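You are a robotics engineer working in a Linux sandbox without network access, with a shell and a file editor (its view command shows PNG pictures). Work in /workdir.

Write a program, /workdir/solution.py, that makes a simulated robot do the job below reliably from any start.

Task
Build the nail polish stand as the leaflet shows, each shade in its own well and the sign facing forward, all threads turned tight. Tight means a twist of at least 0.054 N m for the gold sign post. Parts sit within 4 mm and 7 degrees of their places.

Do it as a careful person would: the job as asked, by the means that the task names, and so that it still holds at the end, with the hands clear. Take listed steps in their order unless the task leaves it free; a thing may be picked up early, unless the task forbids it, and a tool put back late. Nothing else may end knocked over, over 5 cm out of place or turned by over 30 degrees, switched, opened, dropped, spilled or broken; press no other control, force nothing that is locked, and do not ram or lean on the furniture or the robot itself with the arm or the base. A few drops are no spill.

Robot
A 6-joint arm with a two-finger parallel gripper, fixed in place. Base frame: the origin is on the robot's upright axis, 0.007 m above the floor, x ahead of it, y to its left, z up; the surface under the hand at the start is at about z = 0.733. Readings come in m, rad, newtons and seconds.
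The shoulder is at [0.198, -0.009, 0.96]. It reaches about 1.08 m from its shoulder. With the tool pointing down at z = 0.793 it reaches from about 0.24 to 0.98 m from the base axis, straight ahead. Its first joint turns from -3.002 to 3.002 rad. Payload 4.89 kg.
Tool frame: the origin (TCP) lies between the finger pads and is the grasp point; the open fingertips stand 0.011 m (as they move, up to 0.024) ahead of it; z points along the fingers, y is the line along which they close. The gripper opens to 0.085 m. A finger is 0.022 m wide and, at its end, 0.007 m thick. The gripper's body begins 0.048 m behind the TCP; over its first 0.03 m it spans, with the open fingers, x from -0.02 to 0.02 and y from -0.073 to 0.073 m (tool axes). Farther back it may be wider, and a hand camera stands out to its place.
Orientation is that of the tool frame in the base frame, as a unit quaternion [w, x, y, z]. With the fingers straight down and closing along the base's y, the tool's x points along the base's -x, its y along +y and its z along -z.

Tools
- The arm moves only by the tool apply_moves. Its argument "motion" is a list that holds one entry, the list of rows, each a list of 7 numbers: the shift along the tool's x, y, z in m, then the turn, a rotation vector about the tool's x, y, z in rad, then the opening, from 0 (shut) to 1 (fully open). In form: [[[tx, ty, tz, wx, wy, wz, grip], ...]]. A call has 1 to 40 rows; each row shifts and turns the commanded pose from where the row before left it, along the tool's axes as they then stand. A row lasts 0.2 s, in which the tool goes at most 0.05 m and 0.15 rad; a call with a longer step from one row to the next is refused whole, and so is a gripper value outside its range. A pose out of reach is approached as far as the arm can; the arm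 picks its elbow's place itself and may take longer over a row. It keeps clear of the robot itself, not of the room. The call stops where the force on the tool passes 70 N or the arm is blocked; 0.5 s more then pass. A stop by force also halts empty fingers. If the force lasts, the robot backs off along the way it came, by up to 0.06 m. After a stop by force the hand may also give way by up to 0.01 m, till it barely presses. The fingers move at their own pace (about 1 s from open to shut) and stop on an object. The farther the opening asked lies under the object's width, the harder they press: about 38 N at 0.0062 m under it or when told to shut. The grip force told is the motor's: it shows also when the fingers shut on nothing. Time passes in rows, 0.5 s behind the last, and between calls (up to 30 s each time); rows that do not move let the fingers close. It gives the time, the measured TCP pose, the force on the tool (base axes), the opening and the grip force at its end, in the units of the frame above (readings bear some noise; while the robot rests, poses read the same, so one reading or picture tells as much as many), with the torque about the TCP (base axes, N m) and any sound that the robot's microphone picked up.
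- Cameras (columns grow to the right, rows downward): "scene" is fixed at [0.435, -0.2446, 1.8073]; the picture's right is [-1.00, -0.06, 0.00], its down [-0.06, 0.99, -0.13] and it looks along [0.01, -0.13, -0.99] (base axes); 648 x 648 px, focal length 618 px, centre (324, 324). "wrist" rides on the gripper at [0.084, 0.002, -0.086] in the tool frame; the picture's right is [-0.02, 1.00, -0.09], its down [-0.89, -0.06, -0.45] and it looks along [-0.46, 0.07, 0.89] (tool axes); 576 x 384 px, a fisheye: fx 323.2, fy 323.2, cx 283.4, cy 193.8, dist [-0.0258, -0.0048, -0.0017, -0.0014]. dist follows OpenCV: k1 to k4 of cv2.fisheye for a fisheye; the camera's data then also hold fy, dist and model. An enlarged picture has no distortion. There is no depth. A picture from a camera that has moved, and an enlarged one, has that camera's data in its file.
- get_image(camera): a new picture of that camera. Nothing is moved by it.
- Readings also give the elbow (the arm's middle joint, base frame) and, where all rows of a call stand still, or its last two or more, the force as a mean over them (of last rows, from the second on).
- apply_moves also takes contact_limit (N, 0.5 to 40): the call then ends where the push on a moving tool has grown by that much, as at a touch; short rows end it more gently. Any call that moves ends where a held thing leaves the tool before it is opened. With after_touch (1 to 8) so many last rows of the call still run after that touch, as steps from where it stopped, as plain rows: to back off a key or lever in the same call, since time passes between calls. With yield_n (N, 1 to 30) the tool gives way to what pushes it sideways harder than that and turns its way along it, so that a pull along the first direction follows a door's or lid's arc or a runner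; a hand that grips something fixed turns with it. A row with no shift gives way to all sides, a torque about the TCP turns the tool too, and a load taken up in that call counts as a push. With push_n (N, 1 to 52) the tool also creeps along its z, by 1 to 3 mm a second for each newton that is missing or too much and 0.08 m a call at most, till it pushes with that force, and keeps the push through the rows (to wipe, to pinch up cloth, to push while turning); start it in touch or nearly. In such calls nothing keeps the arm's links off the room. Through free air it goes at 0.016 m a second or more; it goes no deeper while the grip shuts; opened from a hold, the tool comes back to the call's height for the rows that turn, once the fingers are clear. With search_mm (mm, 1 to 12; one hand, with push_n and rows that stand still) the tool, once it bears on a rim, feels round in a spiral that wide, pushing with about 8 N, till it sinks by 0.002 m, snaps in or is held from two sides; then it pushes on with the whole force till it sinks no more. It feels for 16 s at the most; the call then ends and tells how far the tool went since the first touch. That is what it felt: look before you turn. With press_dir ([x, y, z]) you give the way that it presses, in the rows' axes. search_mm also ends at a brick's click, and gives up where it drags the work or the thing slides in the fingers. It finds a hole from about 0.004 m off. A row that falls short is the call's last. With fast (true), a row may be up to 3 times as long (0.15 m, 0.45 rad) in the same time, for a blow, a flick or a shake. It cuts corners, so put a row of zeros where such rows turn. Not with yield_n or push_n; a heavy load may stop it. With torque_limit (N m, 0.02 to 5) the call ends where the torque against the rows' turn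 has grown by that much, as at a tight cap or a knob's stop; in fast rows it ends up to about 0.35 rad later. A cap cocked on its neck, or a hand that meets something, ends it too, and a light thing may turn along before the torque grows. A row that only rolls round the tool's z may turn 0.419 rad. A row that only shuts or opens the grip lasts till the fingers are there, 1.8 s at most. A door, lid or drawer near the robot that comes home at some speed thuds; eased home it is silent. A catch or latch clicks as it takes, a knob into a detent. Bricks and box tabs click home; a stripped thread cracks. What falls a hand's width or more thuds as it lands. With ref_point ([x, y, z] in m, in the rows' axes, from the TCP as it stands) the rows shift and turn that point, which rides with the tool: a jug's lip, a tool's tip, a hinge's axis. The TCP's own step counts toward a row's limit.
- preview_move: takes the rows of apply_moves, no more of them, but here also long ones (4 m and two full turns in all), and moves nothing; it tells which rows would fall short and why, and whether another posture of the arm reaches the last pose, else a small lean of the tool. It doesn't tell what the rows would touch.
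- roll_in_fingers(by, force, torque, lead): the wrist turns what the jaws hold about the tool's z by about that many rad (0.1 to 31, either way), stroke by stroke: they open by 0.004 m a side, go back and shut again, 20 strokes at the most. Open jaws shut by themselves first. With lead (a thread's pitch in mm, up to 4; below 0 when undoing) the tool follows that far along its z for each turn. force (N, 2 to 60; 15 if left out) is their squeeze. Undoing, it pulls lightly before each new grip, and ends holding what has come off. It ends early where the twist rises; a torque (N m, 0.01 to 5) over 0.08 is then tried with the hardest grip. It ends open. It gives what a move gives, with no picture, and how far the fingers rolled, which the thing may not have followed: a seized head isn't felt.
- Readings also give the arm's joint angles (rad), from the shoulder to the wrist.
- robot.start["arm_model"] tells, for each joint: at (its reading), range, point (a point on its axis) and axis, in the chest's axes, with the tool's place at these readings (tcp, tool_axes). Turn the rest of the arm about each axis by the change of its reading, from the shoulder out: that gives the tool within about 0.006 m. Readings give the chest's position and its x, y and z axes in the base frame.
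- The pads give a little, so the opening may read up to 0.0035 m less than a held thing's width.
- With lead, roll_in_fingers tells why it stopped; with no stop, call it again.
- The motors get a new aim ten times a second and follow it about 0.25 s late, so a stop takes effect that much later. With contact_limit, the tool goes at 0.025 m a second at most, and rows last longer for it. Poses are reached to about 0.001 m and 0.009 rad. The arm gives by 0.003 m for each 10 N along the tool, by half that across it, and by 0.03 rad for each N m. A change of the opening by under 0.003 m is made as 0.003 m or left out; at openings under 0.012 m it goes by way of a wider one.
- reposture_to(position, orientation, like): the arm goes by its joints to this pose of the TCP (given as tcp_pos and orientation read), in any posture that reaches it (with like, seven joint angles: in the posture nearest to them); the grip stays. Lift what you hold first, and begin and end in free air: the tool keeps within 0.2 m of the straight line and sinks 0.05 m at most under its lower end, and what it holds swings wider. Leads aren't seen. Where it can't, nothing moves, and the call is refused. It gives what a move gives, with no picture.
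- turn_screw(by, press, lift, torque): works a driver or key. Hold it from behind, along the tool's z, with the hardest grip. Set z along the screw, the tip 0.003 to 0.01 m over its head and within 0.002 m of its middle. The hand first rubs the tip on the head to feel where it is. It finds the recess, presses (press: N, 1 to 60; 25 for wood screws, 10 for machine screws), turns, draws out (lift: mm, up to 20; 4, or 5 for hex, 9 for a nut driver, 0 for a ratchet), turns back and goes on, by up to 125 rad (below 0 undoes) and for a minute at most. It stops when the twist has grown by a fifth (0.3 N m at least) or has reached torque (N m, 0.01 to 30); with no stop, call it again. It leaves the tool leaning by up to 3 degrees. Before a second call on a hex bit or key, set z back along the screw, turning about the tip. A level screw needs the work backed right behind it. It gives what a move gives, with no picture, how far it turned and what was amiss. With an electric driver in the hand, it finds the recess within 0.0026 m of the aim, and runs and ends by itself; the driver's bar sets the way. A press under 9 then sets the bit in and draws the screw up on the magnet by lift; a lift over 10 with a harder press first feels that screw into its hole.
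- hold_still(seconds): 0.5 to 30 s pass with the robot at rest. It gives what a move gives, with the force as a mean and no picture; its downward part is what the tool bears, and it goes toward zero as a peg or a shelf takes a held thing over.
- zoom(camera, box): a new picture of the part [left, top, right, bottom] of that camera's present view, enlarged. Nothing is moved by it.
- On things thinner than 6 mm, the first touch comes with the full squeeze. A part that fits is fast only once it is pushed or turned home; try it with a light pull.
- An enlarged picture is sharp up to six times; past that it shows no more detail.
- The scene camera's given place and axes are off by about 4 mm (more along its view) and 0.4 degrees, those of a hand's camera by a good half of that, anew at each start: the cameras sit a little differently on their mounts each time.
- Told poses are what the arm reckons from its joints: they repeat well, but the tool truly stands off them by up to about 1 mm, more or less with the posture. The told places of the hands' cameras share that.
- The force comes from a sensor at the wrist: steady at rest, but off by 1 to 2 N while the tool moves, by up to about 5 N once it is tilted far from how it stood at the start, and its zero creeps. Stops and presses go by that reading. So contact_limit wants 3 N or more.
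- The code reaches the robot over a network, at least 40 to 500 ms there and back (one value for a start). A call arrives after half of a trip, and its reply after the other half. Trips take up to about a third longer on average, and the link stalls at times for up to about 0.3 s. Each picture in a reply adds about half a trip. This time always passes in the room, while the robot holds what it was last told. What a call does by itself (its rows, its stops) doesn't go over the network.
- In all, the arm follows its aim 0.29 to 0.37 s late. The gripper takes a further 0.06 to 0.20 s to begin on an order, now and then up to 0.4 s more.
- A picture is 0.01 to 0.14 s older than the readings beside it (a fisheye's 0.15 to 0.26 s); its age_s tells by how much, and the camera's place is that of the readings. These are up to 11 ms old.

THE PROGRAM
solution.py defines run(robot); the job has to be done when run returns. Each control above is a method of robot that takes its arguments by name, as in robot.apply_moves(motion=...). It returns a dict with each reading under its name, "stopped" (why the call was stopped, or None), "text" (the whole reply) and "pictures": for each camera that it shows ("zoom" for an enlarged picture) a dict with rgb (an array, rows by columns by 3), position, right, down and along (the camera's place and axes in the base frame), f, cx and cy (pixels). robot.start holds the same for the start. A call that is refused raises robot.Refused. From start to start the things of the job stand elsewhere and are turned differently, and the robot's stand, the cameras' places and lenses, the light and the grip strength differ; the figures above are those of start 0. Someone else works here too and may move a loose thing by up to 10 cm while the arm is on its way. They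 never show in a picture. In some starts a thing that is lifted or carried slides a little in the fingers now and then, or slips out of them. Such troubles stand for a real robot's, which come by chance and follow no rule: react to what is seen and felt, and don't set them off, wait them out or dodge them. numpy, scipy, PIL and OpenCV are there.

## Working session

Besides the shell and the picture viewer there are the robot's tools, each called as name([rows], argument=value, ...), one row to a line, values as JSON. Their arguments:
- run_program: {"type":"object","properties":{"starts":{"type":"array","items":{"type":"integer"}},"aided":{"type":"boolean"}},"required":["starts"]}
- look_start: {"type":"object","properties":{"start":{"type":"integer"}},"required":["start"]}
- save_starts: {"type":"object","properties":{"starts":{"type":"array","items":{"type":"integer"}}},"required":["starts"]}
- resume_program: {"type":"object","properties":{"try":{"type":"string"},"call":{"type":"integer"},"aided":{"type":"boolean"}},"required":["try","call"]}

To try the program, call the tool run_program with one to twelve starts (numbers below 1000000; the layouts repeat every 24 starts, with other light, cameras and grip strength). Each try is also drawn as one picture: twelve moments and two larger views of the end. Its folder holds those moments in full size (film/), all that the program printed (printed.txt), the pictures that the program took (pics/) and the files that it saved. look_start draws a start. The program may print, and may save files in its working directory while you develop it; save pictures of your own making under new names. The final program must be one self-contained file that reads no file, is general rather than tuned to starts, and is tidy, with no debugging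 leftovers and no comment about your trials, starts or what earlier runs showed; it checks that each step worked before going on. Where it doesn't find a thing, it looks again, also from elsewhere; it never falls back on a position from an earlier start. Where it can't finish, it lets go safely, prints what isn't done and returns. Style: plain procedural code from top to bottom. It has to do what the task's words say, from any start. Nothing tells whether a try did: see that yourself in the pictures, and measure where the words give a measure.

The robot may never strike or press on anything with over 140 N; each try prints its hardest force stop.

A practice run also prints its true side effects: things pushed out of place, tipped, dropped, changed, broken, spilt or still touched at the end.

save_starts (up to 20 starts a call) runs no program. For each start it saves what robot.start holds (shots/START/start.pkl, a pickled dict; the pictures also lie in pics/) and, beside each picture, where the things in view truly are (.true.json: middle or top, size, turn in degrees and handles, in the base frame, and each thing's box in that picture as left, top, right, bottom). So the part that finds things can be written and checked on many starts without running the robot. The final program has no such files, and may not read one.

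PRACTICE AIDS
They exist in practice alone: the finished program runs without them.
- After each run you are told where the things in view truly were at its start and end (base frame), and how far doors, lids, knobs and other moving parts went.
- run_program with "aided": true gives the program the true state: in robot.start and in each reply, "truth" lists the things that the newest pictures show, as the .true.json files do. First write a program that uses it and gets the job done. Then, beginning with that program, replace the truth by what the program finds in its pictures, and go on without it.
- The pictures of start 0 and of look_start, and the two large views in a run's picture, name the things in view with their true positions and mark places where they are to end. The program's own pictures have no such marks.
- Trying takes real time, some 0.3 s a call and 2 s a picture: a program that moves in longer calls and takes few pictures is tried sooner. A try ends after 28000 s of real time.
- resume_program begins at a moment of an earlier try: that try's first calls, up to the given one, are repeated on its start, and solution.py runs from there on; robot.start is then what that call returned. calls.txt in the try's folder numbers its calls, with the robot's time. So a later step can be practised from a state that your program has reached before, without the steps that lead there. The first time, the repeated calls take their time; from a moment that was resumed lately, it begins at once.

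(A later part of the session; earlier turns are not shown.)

```bash
cd /workdir && cat src/45_fit.py src/50_find.py src/55_detect.py src/60_shades.py
```

```text
# ------------------------------------------------- fitting shapes to pictures

def facing_edges(part, eye):
    """Which samples of the part's outline and sharp creases face an eye, and which are outline."""
    edges = BENCH["edges"][part["kind"]]
    sight = unit(carry(inverse(part["pose"]), eye) - edges[:, 0])
    facing = np.einsum("nk,njk->nj", sight, edges[:, 2:])
    outline = (facing[:, 0] > 0) != (facing[:, 1] > 0)
    crease = (facing.min(axis=1) > 0.12) & ((edges[:, 2] * edges[:, 3]).sum(axis=1) < 0.1)
    chosen = np.flatnonzero((outline | crease) & (np.abs((sight * edges[:, 1]).sum(axis=1)) < 0.97))
    return chosen[~hidden(body_of(part), carry(part["pose"], edges[chosen, 0]), eye, -0.6 * MM)], outline


def visible_edges(part, view, others=None):
    """The part's edge samples that a view can show, with their pixels and directions."""
    edges, frame, eye = BENCH["edges"][part["kind"]], part["pose"], view["pose"][:3, 3]
    chosen, outline = facing_edges(part, eye)
    points = carry(frame, edges[chosen, 0])
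    pixels, seen = project(view, points)
    if others is not None:
        seen &= ~hidden(others, points + 2 * MM * unit(eye - points), eye, 0.5 * MM)
    seen &= ~hidden(view["hand"], points, eye, MM)
    edges, points, pixels = edges[chosen[seen]], points[seen], pixels[seen]
    along = unit(project(view, points + MM * edges[:, 1] @ frame[:3, :3].T)[0] - pixels)
    normal = along[:, ::-1] * [1, -1]
    outward = project(view, points + MM * (edges[:, 2] + edges[:, 3]) @ frame[:3, :3].T)[0] - pixels
    normal *= np.where((normal * outward).sum(axis=1) < 0, -1, 1)[:, None]
    return dict(view=view, local=edges[:, 0], pixels=pixels, along=along, normal=normal,
                outline=outline[chosen[seen]],
                metres=(points - eye) @ view["pose"][:3, 2] / view["f"])


def seek_edges(found, reach):
    """Add the three clearest picture edges across each sample, with their worth."""
    span = int(np.clip(reach / np.median(found["metres"]), 4, 70))
    ticks = np.arange(-span - 4, span + 5)
    spots = (found["pixels"][:, None, None] + found["normal"][:, None, None] * ticks[:, None, None]
             + found["along"][:, None, None] * np.array([-2.4, -1.2, 0, 1.2, 2.4])[:, None])
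    profile = sample(found["view"]["rgb"], spots).mean(axis=2)
    slope = np.linalg.norm(ndimage.gaussian_filter1d(profile, 0.8, axis=1, order=1), axis=-1)
    before, here, after = slope[:, 3:-5], slope[:, 4:-4], slope[:, 5:-3]
    contrast = here / (profile[:, 4:-4].mean(axis=-1) + 30)
    worth = np.where((here > before) & (here >= after), contrast ** 2 / (contrast ** 2 + 0.05 ** 2), 0)
    offset = ticks[4:-4] + 0.5 * (after - before) / np.maximum(2 * here - before - after, 1e-6)
    best = np.argsort(-worth * (1 - 0.3 * np.abs(ticks[4:-4]) / span), axis=1)[:, :3]
    found.update(offsets=np.take_along_axis(offset, best, 1), worth=np.take_along_axis(worth, best, 1))
    return found


def edge_errors(found, frame, spread, grow=1.0):
    """Per sample: its place, its distance from the likeliest edge, that one's gradient, a weight."""
    view, points = found["view"], carry(frame, found["local"] * grow)
    pixels = project(view, points)[0]
    moved = ((pixels - found["pixels"]) * found["normal"]).sum(axis=1)
    misses = (moved[:, None] - found["offsets"]) * found["metres"][:, None]
    spread = np.maximum(spread, 0.7 * found["metres"])[:, None]
    weights = found["worth"] / (1 + (misses / spread) ** 2) ** 2
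    pick = np.arange(len(points)), weights.argmax(axis=1)
    lean = ((pixels - view["centre"]) * found["normal"]).sum(axis=1) / view["f"]
    gradient = np.column_stack([found["normal"], -lean]) @ view["pose"][:3, :3].T
    return points, misses[pick], gradient, weights[pick]


def gather_edges(part, views, others, reach):
    middles = body_of(part)[0][:, :3, 3]
    found = [visible_edges(part, view, others) for view in views if project(view, middles)[1].any()]
    return [seek_edges(each, reach) for each in found if len(each["local"]) > 5]


def match(found, frame):
    """The share of samples that lie on a picture edge, in the directions where it is least."""
    faint = [dict(each, worth=each["worth"] / (0.09 + 0.91 * each["worth"])) for each in found]
    _, _, gradient, weights = joined([edge_errors(each, frame, 1.5 * MM) for each in faint])
    shares = eigvalsh(gradient.T * weights @ gradient, gradient.T @ gradient + 1e-6 * np.eye(3))
    return float(shares[:2].mean() * len(weights) / (len(weights) + 6))


def fit(part, views, freedom, reaches, others=None, about=None):
    """Move a part onto its edges in the views; returns how well they match, 0 to 1.

    freedom gives the likely error of its pose (three shifts, three turns) in the
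    frame about, which by default is level and at the part's origin."""
    about = pose(part["pose"][:3, 3]) if about is None else about
    first, change = inverse(about) @ part["pose"], np.zeros(6)
    stiffness = np.diag((MM / np.maximum(freedom, 1e-7)) ** 2)
    for reach in reaches:
        found = gather_edges(part, views, others, reach)
        if not found:
            return 0.0
        for spread in reach * np.array([0.8, 0.6, 0.45, 0.35, 0.3]):
            points, misses, gradient, weights = joined(
                [edge_errors(each, part["pose"], spread) for each in found])
            gradient = gradient @ about[:3, :3]
            arms = carry(inverse(about), points) - change[:3]
            slopes = np.hstack([gradient, np.cross(arms, gradient)])
            change -= np.linalg.solve(slopes.T * weights @ slopes + stiffness,
                                      slopes.T @ (weights * misses) + stiffness @ change)
            part["pose"] = about @ pose(change[:3], turn(change[3:])) @ first
    return match(found, part["pose"])


def settle(part, views, others, slack=0.008):
    """Fit a loose part, letting it lean only where the pictures clearly say so."""
    middle = pose(middle_of(part))
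    leaning = dict(part)
    part["match"] = fit(part, views, [0.01, 0.01, 0.002, 0, 0, 0.1], [slack, 0.004, 0.0025], others, middle)
    if part["match"] < 0.8:
        leaning["match"] = fit(leaning, views, [0.01] * 3 + [0.1] * 3,
                               [0.014, 0.01, 0.006, 0.004, 0.0025], others, middle)
        if leaning["match"] > part["match"] + 0.08:
            part.update(leaning)
    return part["match"]


def fit_lens(parts, views, reaches):
    """Solve for the kit's size and the hand camera's true mounting along with the parts' places."""
    likely = [0.05] + [0.004] * 3 + [0.008] * 3 + [0.01, 0.01, 0.01, 0.1] * len(parts)
    stiffness = np.diag((MM / np.array(likely)) ** 2)
    for reach in reaches:
        found, grow = [gather_edges(part, views, bodies(parts, part), reach) for part in parts], 1.0
        for spread in reach * np.array([0.8, 0.6, 0.45, 0.35, 0.3]):
            known = np.r_[BENCH["scale"] * grow - 1, ARM["lens"][:3, 3],
                          turn_vector(ARM["lens"][:3, :3]), np.zeros(4 * len(parts))]
            matrix, pull = stiffness.copy(), stiffness @ known
            for index, part in enumerate(parts):
                columns = np.r_[0:7, 7 + 4 * index:11 + 4 * index]
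                for each in found[index]:
                    points, misses, gradient, weights = edge_errors(each, part["pose"], spread, grow)
                    arms, camera = points - part["pose"][:3, 3], each["view"]["pose"]
                    local = gradient @ camera[:3, :3]
                    slopes = np.column_stack([(arms * gradient).sum(axis=1), -local,
                                              -np.cross(carry(inverse(camera), points), local),
                                              gradient, np.cross(arms, gradient)[:, 2]])
                    matrix[np.ix_(columns, columns)] += slopes.T * weights @ slopes
                    pull[columns] += slopes.T @ (weights * misses)
            step = -np.linalg.solve(matrix, pull)
            grow *= 1 + step[0]
            ARM["lens"] = ARM["lens"] @ pose(step[1:4], turn(step[4:7]))
            for part, move in zip(parts, step[7:].reshape(-1, 4)):
                part["pose"] = pose(part["pose"][:3, 3] + move[:3], turn(UP * move[3]) @ part["pose"][:3, :3])
            for view in views:
                view["pose"] = view["told"] @ ARM["lens"]
        build_shapes(BENCH["scale"] * grow)

# ---------------------------------------------------------- finding the bench

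def off_mat(local):
    """How far points in the plate's frame lie outside the mat."""
    return np.maximum(np.abs(local[..., 0]) - size("mat_x"),
                      np.abs(local[..., 1] - size("mat_shift")) - size("mat_y"))


def off_plate(local):
    return np.maximum(np.abs(local[..., 0]) - size("plate_x"), np.abs(local[..., 1]) - size("plate_y"))


def ground(local):
    """Height of the plate, mat or table under points in the plate's frame."""
    return -size("plate_h") * (off_plate(local) > 0) - size("mat_h") * (off_mat(local) > 0)


def find_mat(views, level):
    """Rough pose of the base plate, from the green mat round it."""
    cell, reach = 0.008, 70
    xs, ys = np.arange(-0.7, 1.5, cell), np.arange(-1.4, 1.4, cell)
    grid = np.stack([*np.meshgrid(xs, ys), np.full((len(ys), len(xs)), level)], axis=-1)
    votes = np.zeros(grid.shape[:2], np.float32)
    for view in views:
        pixels, seen = project(view, grid)
        colour = sample(cv2.GaussianBlur(view["rgb"], (0, 0), 1.0), pixels) + 6
        green = np.log(colour[..., 1] / (0.75 * colour[..., 0] + 0.25 * colour[..., 2]))
        green[colour[..., 1] < 40] = 0
        split = np.percentile(green[seen], 98) - 0.12 if seen.any() else 0
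        votes += seen * np.clip((green - split) / 0.06, -1, 1)
    ticks = np.arange(-reach, reach + 1) * cell
    around = np.stack(np.meshgrid(ticks, ticks), axis=-1)
    best = (-np.inf, None)
    for yaw in np.radians(np.arange(0, 360, 3)):
        local = around @ turn(UP * yaw)[:2, :2]
        beyond, on_plate = off_mat(local), off_plate(local) < 0
        pattern = np.where(on_plate, -1.5, np.where(beyond < 0, 1.0, -0.7 * (beyond < 0.05)))
        pattern = (pattern / np.abs(pattern).sum()).astype(np.float32)
        _, score, _, (column, row) = cv2.minMaxLoc(cv2.matchTemplate(votes, pattern, cv2.TM_CCORR))
        if score > best[0]:
            best = (score, level_pose(grid[row + reach, column + reach], yaw))
    return best[1]



# ---------------------------------------------------------- finding the parts

CELL, LAYER = 2 * MM, 4 * MM
SURE = 0.6


def resting_poses(kind):
    """The ways a part can rest on level ground, centred on the origin; upright first."""
    quarter = np.pi / 2
    lean = np.arctan2(size("socket_r") - size("sign_back"), size("sign_h") - size("socket_h"))
    turns = dict(bottle=[[quarter, 0, 0]], post=[[quarter, 0, 0]],
                 side=[[0, quarter, 0], [0, -quarter, 0]],
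                 rail=[[quarter, 0, 0], [2 * quarter, 0, 0]],
                 sign=[[quarter, 0, 0], [-quarter, 0, 0], [-quarter - lean, 0, 0]])[kind]
    poses = []
    for vector in [[0, 0, 0]] + turns:
        points = BENCH["edges"][kind][:, 0] @ turn(vector).T
        middle = (points.min(axis=0) + points.max(axis=0)) / 2
        poses.append(pose([-middle[0], -middle[1], -points[:, 2].min()], turn(vector)))
    return poses


def edge_votes(view, frame, known):
    """Per pixel, the xx, yy and xy terms of a form that is large along the edge seen there."""
    rgb = cv2.GaussianBlur(view["rgb"], (0, 0), 1.0)
    field = ((np.gradient(rgb, axis=1) + 1j * np.gradient(rgb, axis=0)) ** 2).sum(axis=-1)
    field = field / (np.abs(field) + (0.025 * (rgb.mean(axis=-1) + 30)) ** 2)
    fresh = np.ones(field.shape, np.uint8)
    for part in known:
        edges = visible_edges(part, view)
        stroke = edges["along"] * 1.75 * MM / edges["metres"][:, None]
        strokes = np.stack([edges["pixels"] - stroke, edges["pixels"] + stroke], axis=1)
        cv2.polylines(fresh, list(np.rint(strokes).astype(np.int32)), False, 0, 7)
    field = ndimage.gaussian_filter(field * fresh, 1.3)[::2, ::2]
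    rows, columns = 2 * np.indices(field.shape)
    ray = unit(np.dstack([columns - view["centre"][0], rows - view["centre"][1], 0 * rows + view["f"]]))
    angle = np.angle(field) / 2
    across = unit(np.cross(ray, np.dstack([-np.sin(angle), np.cos(angle), 0 * angle])))
    axes = view["pose"][:3, :3].T @ frame[:3, :3]
    along, across = np.cross(across, ray) @ axes, across @ axes
    terms = [np.abs(field) * (along[..., i] * along[..., j] - across[..., i] * across[..., j])
             for i, j in ((0, 0), (1, 1), (0, 1))]
    return np.dstack(terms + [np.ones(field.shape)]).astype(np.float32)


def edge_volume(views, low, high, known):
    """The views' mean edge votes in cells over a piece of the table (corners in the plate's frame)."""
    frame = BENCH["mat"] @ pose([*low, ground(np.array([9.0, 9.0]))])
    columns, rows = np.ceil((np.array(high) - low) / CELL).astype(int)
    votes = [edge_votes(view, frame, known) for view in views]
    cells = np.zeros((round(0.21 / LAYER), rows, columns, 3), np.float32)
    for layer in range(len(cells)):
        total = np.zeros((rows, columns, 4), np.float32)
        for view, vote in zip(views, votes):
            seen = inverse(view["pose"]) @ frame @ pose(UP * layer * LAYER)
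            lens = [[view["f"], 0, view["centre"][0]], [0, view["f"], view["centre"][1]], [0, 0, 2]]
            total += cv2.warpPerspective(vote, lens @ (seen[:3, [0, 1, 3]] * [CELL, CELL, 1]),
                                         (columns, rows), flags=cv2.INTER_LINEAR | cv2.WARP_INVERSE_MAP)
        cells[layer] = total[..., :3] / (total[..., 3:] + 1)
    return frame, cells


def pattern_of(kind, rest):
    """A random choice of the edge samples (point, tangent) that a resting part shows from above."""
    part, samples = dict(kind=kind, pose=rest), []
    for angle in np.arange(12) * np.pi / 6 + 0.1:
        eye = np.array([np.cos(angle), np.sin(angle), 1.5])
        samples.append(BENCH["edges"][kind][facing_edges(part, eye)[0], :2])
    samples = np.concatenate(samples)
    rarity = 1 / (((samples[:, 1] @ samples[::7, 1].T) ** 2).mean(axis=1) + 0.05)
    samples = np.random.default_rng(0).choice(samples, 400, p=rarity / rarity.sum())
    return carry(rest, samples[:, 0]), samples[:, 1] @ rest[:3, :3].T


def likely_places(volume, kind, rest, count):
    """The poses at which a resting part's pattern gathers the most votes, with their scores."""
    frame, cells = volume
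    points, tangents = pattern_of(kind, rest)
    spun = kind in ("bottle", "post") and rest[2, 2] > 0.9
    stride, radius = (1 if spun else 2), np.linalg.norm(points[:, :2], axis=1).max()
    yaws = np.array([0.0]) if spun else np.arange(0, 2 * np.pi, 2 * CELL / radius)
    spots = np.indices(cells.shape[1:3])[::-1, ::stride, ::stride].reshape(2, -1).T
    corner = carry(inverse(BENCH["mat"]), frame[:3, 3])
    floors = ground(spots * CELL + corner[:2]) - corner[2]
    strides = np.array([1, cells.shape[2], cells.shape[1] * cells.shape[2]])
    origins, flat = np.column_stack([spots, np.rint(floors / LAYER)]).astype(int) @ strides, cells.reshape(-1, 3)
    found = []
    for yaw in yaws:
        offsets = np.rint(points @ turn(UP * yaw).T / [CELL, CELL, LAYER]).astype(int) @ strides
        x, y, z = turn(UP * yaw) @ tangents.T
        forms = (np.column_stack([x * x - z * z, y * y - z * z, 2 * x * y]) * (1 + z * z)[:, None]).astype(np.float32)
        kept, scores = np.arange(len(spots)), np.zeros(len(spots), np.float32)
        for index, (offset, form) in enumerate(zip(offsets, forms)):
            scores += flat.take(origins[kept] + offset, axis=0, mode="clip") @ form
            if index in ((100, 200) if spun else (20, 50, 100)):
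                best = np.argpartition(-scores, len(kept) // 8)[:len(kept) // 8 + 1]
                kept, scores = kept[best], scores[best]
        found.append(np.column_stack([scores / len(forms), spots[kept] * CELL, floors[kept], 0 * kept + yaw]))
    found, places = np.concatenate(found), []
    while len(found) and len(places) < count:
        score, x, y, z, yaw = found[found[:, 0].argmax()]
        places.append((score, frame @ level_pose([x, y, z], yaw) @ rest))
        found = found[(np.hypot(found[:, 1] - x, found[:, 2] - y) > 0.015 + radius / 8)
                      | ((np.abs(wrap(found[:, 4] - yaw)) > 2) & (kind != "rail"))]
    return places


def clashes(part, parts):
    """Whether a part would share its room with any of these."""
    lattice = np.indices((5, 5, 5)).reshape(3, -1).T * 0.32 - 0.64
    frames, halves, _ = body_of(part)
    inner = np.concatenate([carry(frame, lattice * half) for frame, half in zip(frames, halves)])
    return (distances(bodies(parts), inner) < 0).mean() > 0.1


def best_apart(candidates, known, count):
    """The best matching candidates that have room beside each other and the known parts."""
    chosen = []
    for part in sorted(candidates, key=lambda part: -part["match"]):
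        if len(chosen) < count and part["match"] > 0.3 and not clashes(part, known + chosen):
            chosen.append(part)
    return chosen


def spot(kind, count, views, low, high, known):
    """The likeliest parts of a kind that the views show in a piece of the table, and two spares."""
    volume, candidates = edge_volume(views, low, high, known), []
    for rest in resting_poses(kind):
        for _, frame in likely_places(volume, kind, rest, (count if rest[2, 2] > 0.9 else 1) + 4):
            candidates.append(dict(kind=kind, pose=frame))
            settle(candidates[-1], views, bodies(known))
        chosen = best_apart(candidates, known, count + 2)
        if sum(part["match"] > SURE for part in chosen) >= count:
            break
    return chosen


# -------------------------------------------------------------------- shades

SHADES = dict(white=(109, 112, 120), grey=(63, 66, 75), black=(28, 29, 32), brown=(52, 37, 31),
              red=(85, 28, 33), orange=(103, 57, 25), yellow=(106, 94, 28), pink=(113, 79, 95),
              green=(32, 69, 39), teal=(27, 79, 88), blue=(30, 41, 95), purple=(60, 35, 86))


def name_shades(colours):
    """The names of twelve colours, one of each shade, and their mean misfit."""
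    def balanced(values):
        logs = np.log(np.array(values, float) + 8)
        logs -= logs.mean(axis=0)
        logs -= 0.4 * logs.mean(axis=1, keepdims=True)
        return logs / (logs.std() + 1e-6)

    misfit = np.linalg.norm(balanced(colours)[:, None] - balanced(list(SHADES.values())), axis=-1)
    rows, columns = linear_sum_assignment(misfit ** 2)
    return [list(SHADES)[column] for column in columns], misfit[rows, columns].mean()


def colour_of(bottle, views):
    """Median colour of the top of a bottle's cap in the views that show it."""
    points = carry(bottle["pose"], np.outer(size("top_h") - np.arange(1, 5) * MM, UP))
    samples = [np.zeros((0, 3))]
    for view in views:
        pixels, seen = project(view, points)
        screens = joined([bodies(BENCH["parts"], bottle), view["hand"]])
        samples.append(sample(view["rgb"], pixels)[seen & ~hidden(screens, points, view["pose"][:3, 3], MM)])
    samples = np.concatenate(samples)
    return np.median(samples, axis=0) if len(samples) else np.zeros(3)


def well_place(row, column):
    """Where a well lies over the plate; rows count from the front, columns from the left."""
    return [(column - 1.5) * size("well_pitch"), size("slot_y") + (row - 1) * size("step_l")]


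def read_key(view):
    """The shades in the leaflet's view from above, row by row from the front left.

    Returns their misfit, their names and the pixels of the panel's corners."""
    grey = cv2.GaussianBlur(view["rgb"].mean(axis=-1), (0, 0), 0.8)
    paper = cv2.dilate(cv2.medianBlur(grey, 5), np.ones((41, 41), np.uint8))
    plate = oblong(size("plate_x"), size("plate_y"))
    discs = np.array([well_place(row, column) for row in range(3) for column in range(4)])
    discs = discs[:, None] + (np.indices((9, 9)).reshape(2, -1).T - 4) * 2 * MM
    best = (np.inf, None, None)
    for contour in cv2.findContours((grey < 0.45 * paper).astype(np.uint8), cv2.RETR_LIST,
                                    cv2.CHAIN_APPROX_SIMPLE)[0]:
        hull = cv2.convexHull(contour)
        corners = cv2.approxPolyDP(hull, 0.025 * cv2.arcLength(hull, True), True)[:, 0]
        if len(corners) != 4 or cv2.contourArea(hull) < 3000:
            continue
        rays = np.column_stack([corners - view["centre"], [view["f"]] * 4])
        rays = rays @ view["pose"][:3, :3].T @ BENCH["mat"][:3, :3]
        flat = rays[:, :2] / -rays[:, 2:]
        order = np.argsort([heading(corner) for corner in flat - flat.mean(axis=0)])
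        warp = cv2.getPerspectiveTransform(plate.astype(np.float32), corners[order].astype(np.float32))
        names, misfit = name_shades(np.median(sample(view["rgb"], cv2.perspectiveTransform(discs, warp)), axis=1))
        if misfit < best[0]:
            best = (misfit, names, corners)
    return best
```

```bash
cd /workdir && cat src/65_travel.py src/70_survey.py src/75_grasp.py
```

```text
# ------------------------------------------------------- moving over the bench

def load_points(width=None):
    """Points on the hand and on what it holds, in the tool frame."""
    points = hand_points(round((ARM["width"] if width is None else width) / MM))
    if ARM["held"] is None:
        return points
    return np.concatenate([points, outline_of(dict(ARM["held"], pose=ARM["hold"]))])


def room(points, obstacles, enough=0.04):
    """The least distance from these points to the obstacles, counted up to enough."""
    frames, halves, _ = obstacles
    extents = np.einsum("nij,nj->ni", np.abs(frames[:, :3, :3]), halves) + enough
    low, high = frames[:, :3, 3] - extents, frames[:, :3, 3] + extents
    near = np.all((low < points.max(axis=0)) & (high > points.min(axis=0)), axis=1)
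    if not near.any():
        return enough
    points = points[points[:, 2] < high[near, 2].max()]
    return min(enough, distances([column[near] for column in obstacles], points).min())


def loose_parts():
    return [part for part in BENCH["parts"] if not part.get("built") and part is not ARM["held"]]


def skyline():
    """Height of the tallest loose part, wherever it may have been moved."""
    return max([outline_of(part)[:, 2].max() for part in loose_parts()] + [BENCH["mat"][2, 3] + BENCH["unseen"]])


def fly(target, rest=4):
    """Go to a pose by the lowest way that clears everything."""
    start, points, obstacles = ARM["aim"], load_points(), bodies(BENCH["parts"], ARM["held"])
    lowest = [carry(frame, points)[:, 2].min() for frame in (start, target)]
    far = length((target - start)[:2, 3]) > 0.03 or length(turn_vector(start[:3, :3].T @ target[:3, :3])) > 0.3
    for level in (skyline() + 0.02 if far else min(lowest)) + np.arange(0, 0.3, 0.015):
        raised = [drawn_in(shifted(frame, UP * max(0, level - low))) for frame, low in zip((start, target), lowest)]
        path = sweep(*raised)
        if all(room(carry(frame, points), obstacles, 0.025) > (0.024 if far else 0.008) for frame in path):
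            break
    reply = send(line(start, raised[0]) + path + line(raised[1], target), rest)
    if reply["stopped"] or length((ARM["tool"] - target)[:3, 3]) > 0.01:
        raise RuntimeError("the arm was held up on its way")


def look_at(target, yaw, pitch, distance):
    """Bring the camera to the nearest possible viewpoint; yaw counts from the plate's rear."""
    points, obstacles, floor = load_points(), bodies(BENCH["parts"], ARM["held"]), skyline() + 0.03
    changes = [(turned, tipped) for turned in np.arange(-3, 3.1, 0.25) for tipped in np.arange(-0.8, 0.8, 0.1)
               if -0.5 < pitch + tipped < 0.45]
    for turned, tipped in sorted(changes, key=lambda change: 0.5 * abs(change[0]) + abs(change[1])):
        for farther in (0, 0.05, 0.1):
            tool = viewpoint(target, heading(BENCH["mat"][:3, 1]) + yaw + turned, pitch + tipped, distance + farther)
            hand = carry(tool, points)
            if (reachable(tool) and hand[:, 2].min() > floor and room(hand, obstacles) > 0.03
                    and carry(inverse(BENCH["mat"]), hand)[:, 1].max() < 0.36):
                fly(tool)
                return True
    return False


def overviews(stations):
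    """Wide pictures of places on the table, given as x, y, yaw and pitch."""
    return [shoot_window(np.array([0, -0.17]), 0.5) for x, y, yaw, pitch in stations
            if look_at(carry(BENCH["mat"], [x, y, 0]), yaw, pitch, 0.42)]


def close_views(part, yaws=(-1.6, 0, 1.6)):
    """Pictures of a part from several sides."""
    return [shoot(outline_of(part), 0.02) for yaw in yaws if look_at(middle_of(part), yaw, -0.05, 0.27)]


# ---------------------------------------------------------------- taking stock

STOCK = dict(rail=3, post=2, side=2, bottle=12, sign=1)
TABLE = np.array([[-0.56, -0.33], [0.56, 0.28]])


def find_plate():
    """Find the base plate and calibrate the hand camera on it; returns the views of it."""
    build_shapes(0.965)
    level = SURFACE + size("plate_h") + size("mat_h")
    home = shifted(ARM["aim"], UP * (level + 0.35 - ARM["aim"][2, 3]))
    ARM["grip"] = 1.0
    glide(home)
    rough = [make_view(ARM["robot"].start["pictures"]["scene"])]
    for angle in (0, 0.6, -0.3, 1.2):
        frame = find_mat(rough, level)
        plate = dict(kind="plate", name="base plate", pose=frame, built=True)
        BENCH.update(mat=frame, plate=plate, parts=[plate], unseen=0.2)
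        views = [shoot(outline_of(plate), 0.03)
                 for yaw, pitch in ((0, 0.25), (0, -0.3), (1.4, -0.2), (2.3, 0.2), (-1.2, -0.2), (-2.3, 0.2))
                 if look_at(frame[:3, 3], yaw, pitch, 0.36)]
        turned = dict(plate, pose=frame @ level_pose([0, 0, 0], np.pi))
        for part in (plate, turned):
            part["match"] = fit(part, views, [0.05, 0.05, 0.02, 0, 0, 0.2], [0.03, 0.02, 0.012])
        fit_lens([plate], views, [0.012, 0.008, 0.004, 0.002])
        for part in (plate, turned):
            part["match"] = fit(part, views, [0.01, 0.01, 0.01, 0, 0, 0.05], [0.006, 0.003, 0.002])
        plate.update(max(plate, turned, key=lambda part: part["match"]))
        if plate["match"] > SURE:
            BENCH.update(mat=plate["pose"], parts=[plate, dict(kind="mat", pose=plate["pose"], built=True)])
            return views
        pivot = level_pose(ARM["root"], angle) @ pose(-ARM["root"])
        fly(pivot @ home if reachable(pivot @ home) else home)
        rough = [shoot_window(np.array([0, -0.1]), 1.0),
                 make_view(ARM["robot"].get_image(camera="scene")["pictures"]["scene"])]
        ARM["lens"] = np.eye(4)
        build_shapes(0.965)
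    raise RuntimeError("the base plate was not found")


def read_leaflet():
    """The shades as the leaflet orders them, row by row from the front left."""
    for x, y in ((0.05, 0.33), (0.2, 0.35), (-0.12, 0.35), (0.05, 0.45), (-0.3, 0.35), (0.35, 0.35)):
        for view in overviews([(x, y, 0, -0.3)]):
            misfit, _, corners = read_key(view)
            if misfit < 0.9:
                tangents = (corners - view["centre"]) / view["f"]
                misfit, names, _ = read_key(shoot_window(tangents.mean(axis=0), 0.8 * np.ptp(tangents, axis=0).max()))
                if misfit < 0.5:
                    return names
    raise RuntimeError("the leaflet could not be read")


def gather(kind, count, views, corners):
    """Parts of a kind in a piece of the table; doubtful ones get a closer look."""
    chosen = spot(kind, count, views, *corners, BENCH["parts"])
    for part in chosen:
        if part["match"] < SURE and sum(each["match"] > SURE for each in chosen) < count:
            closer = close_views(part)
            views += closer
            settle(part, closer, bodies(BENCH["parts"]))
    return [part for part in best_apart(chosen, BENCH["parts"], count) if part["match"] > 0.5]


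def sweep_stations(turned=0.0):
    """Viewpoints from which the whole table is seen from several sides."""
    xs = (0.4, 0.2, 0.0, -0.2, -0.38)
    return ([(x, -0.13, turned, 0.15) for x in xs] + [(x, 0.1, turned, -0.2) for x in xs[::-1]]
            + [(x, -0.08, turned - 1.4, -0.1) for x in xs] + [(x, 0.12, turned - 1.9, 0) for x in xs[::-1]]
            + [(x, 0.12, turned + 1.9, 0) for x in xs] + [(x, -0.08, turned + 1.4, -0.1) for x in xs[::-1]])


def take_stock(views):
    """Find every part of the kit and name the bottles' shades."""
    for turned in (0.0, 0.6, -0.6):
        views += overviews(sweep_stations(turned))
        missing = []
        for kind, count in STOCK.items():
            count -= len(parts_of(kind))
            found = gather(kind, count, views, TABLE) if count else []
            BENCH["parts"] += [dict(part, name=kind) for part in found]
            missing += [kind] * (count - len(found))
            if found and kind in ("rail", "sign"):
                fit_lens([part for part in BENCH["parts"] if part["kind"] != "mat"], views, [0.005, 0.003, 0.002])
                BENCH["mat"] = parts_of("mat")[0]["pose"] = BENCH["plate"]["pose"]
        if not missing:
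            bottles = parts_of("bottle")
            for bottle, shade in zip(bottles, name_shades([colour_of(bottle, views) for bottle in bottles])[0]):
                bottle.update(name=shade + " bottle", colour=colour_of(bottle, views))
            BENCH["unseen"] = 0.02
            return
    raise RuntimeError("not found: " + ", ".join(missing))


def parts_of(kind):
    return [part for part in BENCH["parts"] if part["kind"] == kind]


# ------------------------------------------------------------ choosing a grasp

def grips(kind, upright):
    """Where a part can be held: point, closing directions, width, depth of the fingertips, cost."""
    k, quarter = KIT, np.pi / 2
    along_x, along_y, around = [quarter, -quarter], [0, np.pi], np.arange(24) * np.pi / 12
    face, board = (k["sign_front"] + k["sign_back"]) / 2, k["sign_back"] - k["sign_front"]
    if upright:
        return dict(
            post=[((0, 0, k["post_h"] - 22), around, 2 * k["post_r"], 8, 0)],
            bottle=[((0, 0, k["neck_h"] + 12), around, 2 * k["cap_r"], 8, 0)],
            side=[((0, y, z), [yaw], 2 * k["side_w"], 8, cost + 0.3 * (yaw < 0))
                  for y, z, cost in ((8, 46, 0), (2, 58, 0.4), (40, 80, 0.6)) for yaw in along_x],
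            rail=[((x, 0, 11), along_y, 2 * k["rail_y"], 8, abs(x) / 50) for x in (0, -22, 22, -44, 44)],
            sign=[((x, face, k["sign_h"] - 24), along_y, board, 8, abs(x) / 50) for x in (0, -25, 25)])[kind]
    return dict(
        post=[((0, 0, z), along_x, 2 * k["post_r"], 5.2, abs(z - 115) / 60) for z in (115, 140, 90)],
        bottle=[((0, 0, k["neck_h"] + 17), along_x, 2 * k["cap_r"], 9, 0)],
        side=[((0, row * k["step_l"], k["first_h"] + (row + 1) * k["step_h"] + 9), along_y, 2 * k["tab_l"], 1.7,
               0.3 * abs(row)) for row in (0, 1)],
        rail=[],
        sign=[((x, 0, k["socket_h"] / 2), along_x, 2 * k["socket_r"], 5.5, 0)
              for x in (-k["stud_x"], k["stud_x"])])[kind]


def grasps_on(part):
    """Every grasp of a part as it rests, the plainest first; hold is its pose in the tool frame."""
    upward = part["pose"][2, :3]
    up = np.sign(upward) * (np.abs(upward) == np.abs(upward).max())
    found = []
    for point, yaws, width, depth, cost in grips(part["kind"], up[2] > 0):
        point, width = np.array(point) * BENCH["scale"] * MM, width * BENCH["scale"] * MM
        for yaw in yaws:
            closing = hand_axes(yaw)[:, 1]
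            for pitch in np.arange(-7, 8) * 0.15 if abs(closing @ up) < 0.01 else []:
                axes = np.column_stack([np.cross(up, closing), closing, -up]) @ turn([0, pitch, 0])
                corner = axes @ [-11 * MM * np.clip(pitch / 0.6, -1, 1), 0, fingertip(width)]
                tool = pose(point - up * depth * BENCH["scale"] * MM - corner, axes)
                found.append(dict(hold=inverse(tool), width=width, cost=cost + abs(pitch)))
    return sorted(found, key=lambda grasp: grasp["cost"])


def awkwardness(part, frame, hold, width):
    """How tight it is to bring the open hand down round a part at this pose; infinite if too tight."""
    tool = frame @ inverse(hold)
    if tool[2, 2] > -0.45 or not (reachable(tool) and reachable(shifted(tool, UP * 0.07))):
        return np.inf
    hand = carry(tool, hand_points(round(width / MM)))
    if room(hand, bodies([dict(part, pose=frame)] + parts_of("mat")), 0.004) < 0.7 * MM:
        return np.inf
    joints = posture(tool)
    others = bodies([each for each in BENCH["parts"] if each["kind"] != "mat"], part)
    gap = min(room(hand + UP * rise, others, 0.015) for rise in (0, 0.015, 0.04))
    gap = min(gap, distances(bodies(BENCH["parts"]), joints["links"]).min() - 0.07)
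    if gap < 1.5 * MM:
        return np.inf
    return (1.5 * MM / gap - 0.1 + 0.01 * joints["roll"] ** 2 + 0.3 * (abs(joints["roll"]) > 2.85)
            + 8 * max(0, joints["stretch"] - 0.96) + 0.3 * joints["skew"])


def plan_move(part, seats, lean, grasps):
    """The easiest grasp that takes a part to one of these poses, the tool leaning no more than lean there."""
    best, known = dict(total=np.inf), {}
    for grasp in grasps:
        if grasp["cost"] >= best["total"]:
            break
        for spare, worry in ((0.016, 0), (0.009, 0.1), (0.005, 0.4)):
            total = grasp["cost"] + worry
            ends = [seat for seat in seats if (seat @ inverse(grasp["hold"]))[2, 2] < -np.cos(lean)]
            if ends and total < best["total"]:
                total += awkwardness(part, part["pose"], grasp["hold"], grasp["width"] + spare)
            for seat in ends if total < best["total"] else []:
                key = tuple((seat @ inverse(grasp["hold"])).round(4).ravel())
                if key not in known:
                    known[key] = awkwardness(part, seat, grasp["hold"], grasp["width"] + 0.007)
                if total + known[key] < best["total"]:
                    best = dict(grasp, total=total + known[key], open=grasp["width"] + spare, seat=seat)
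    return best if best["total"] < np.inf else None


def alike(kind, frame):
    """The poses in which a part looks the same as in this one."""
    count = dict(post=24, bottle=24, rail=2).get(kind, 1)
    return [frame @ level_pose([0, 0, 0], 2 * np.pi * step / count) for step in range(count)]
```

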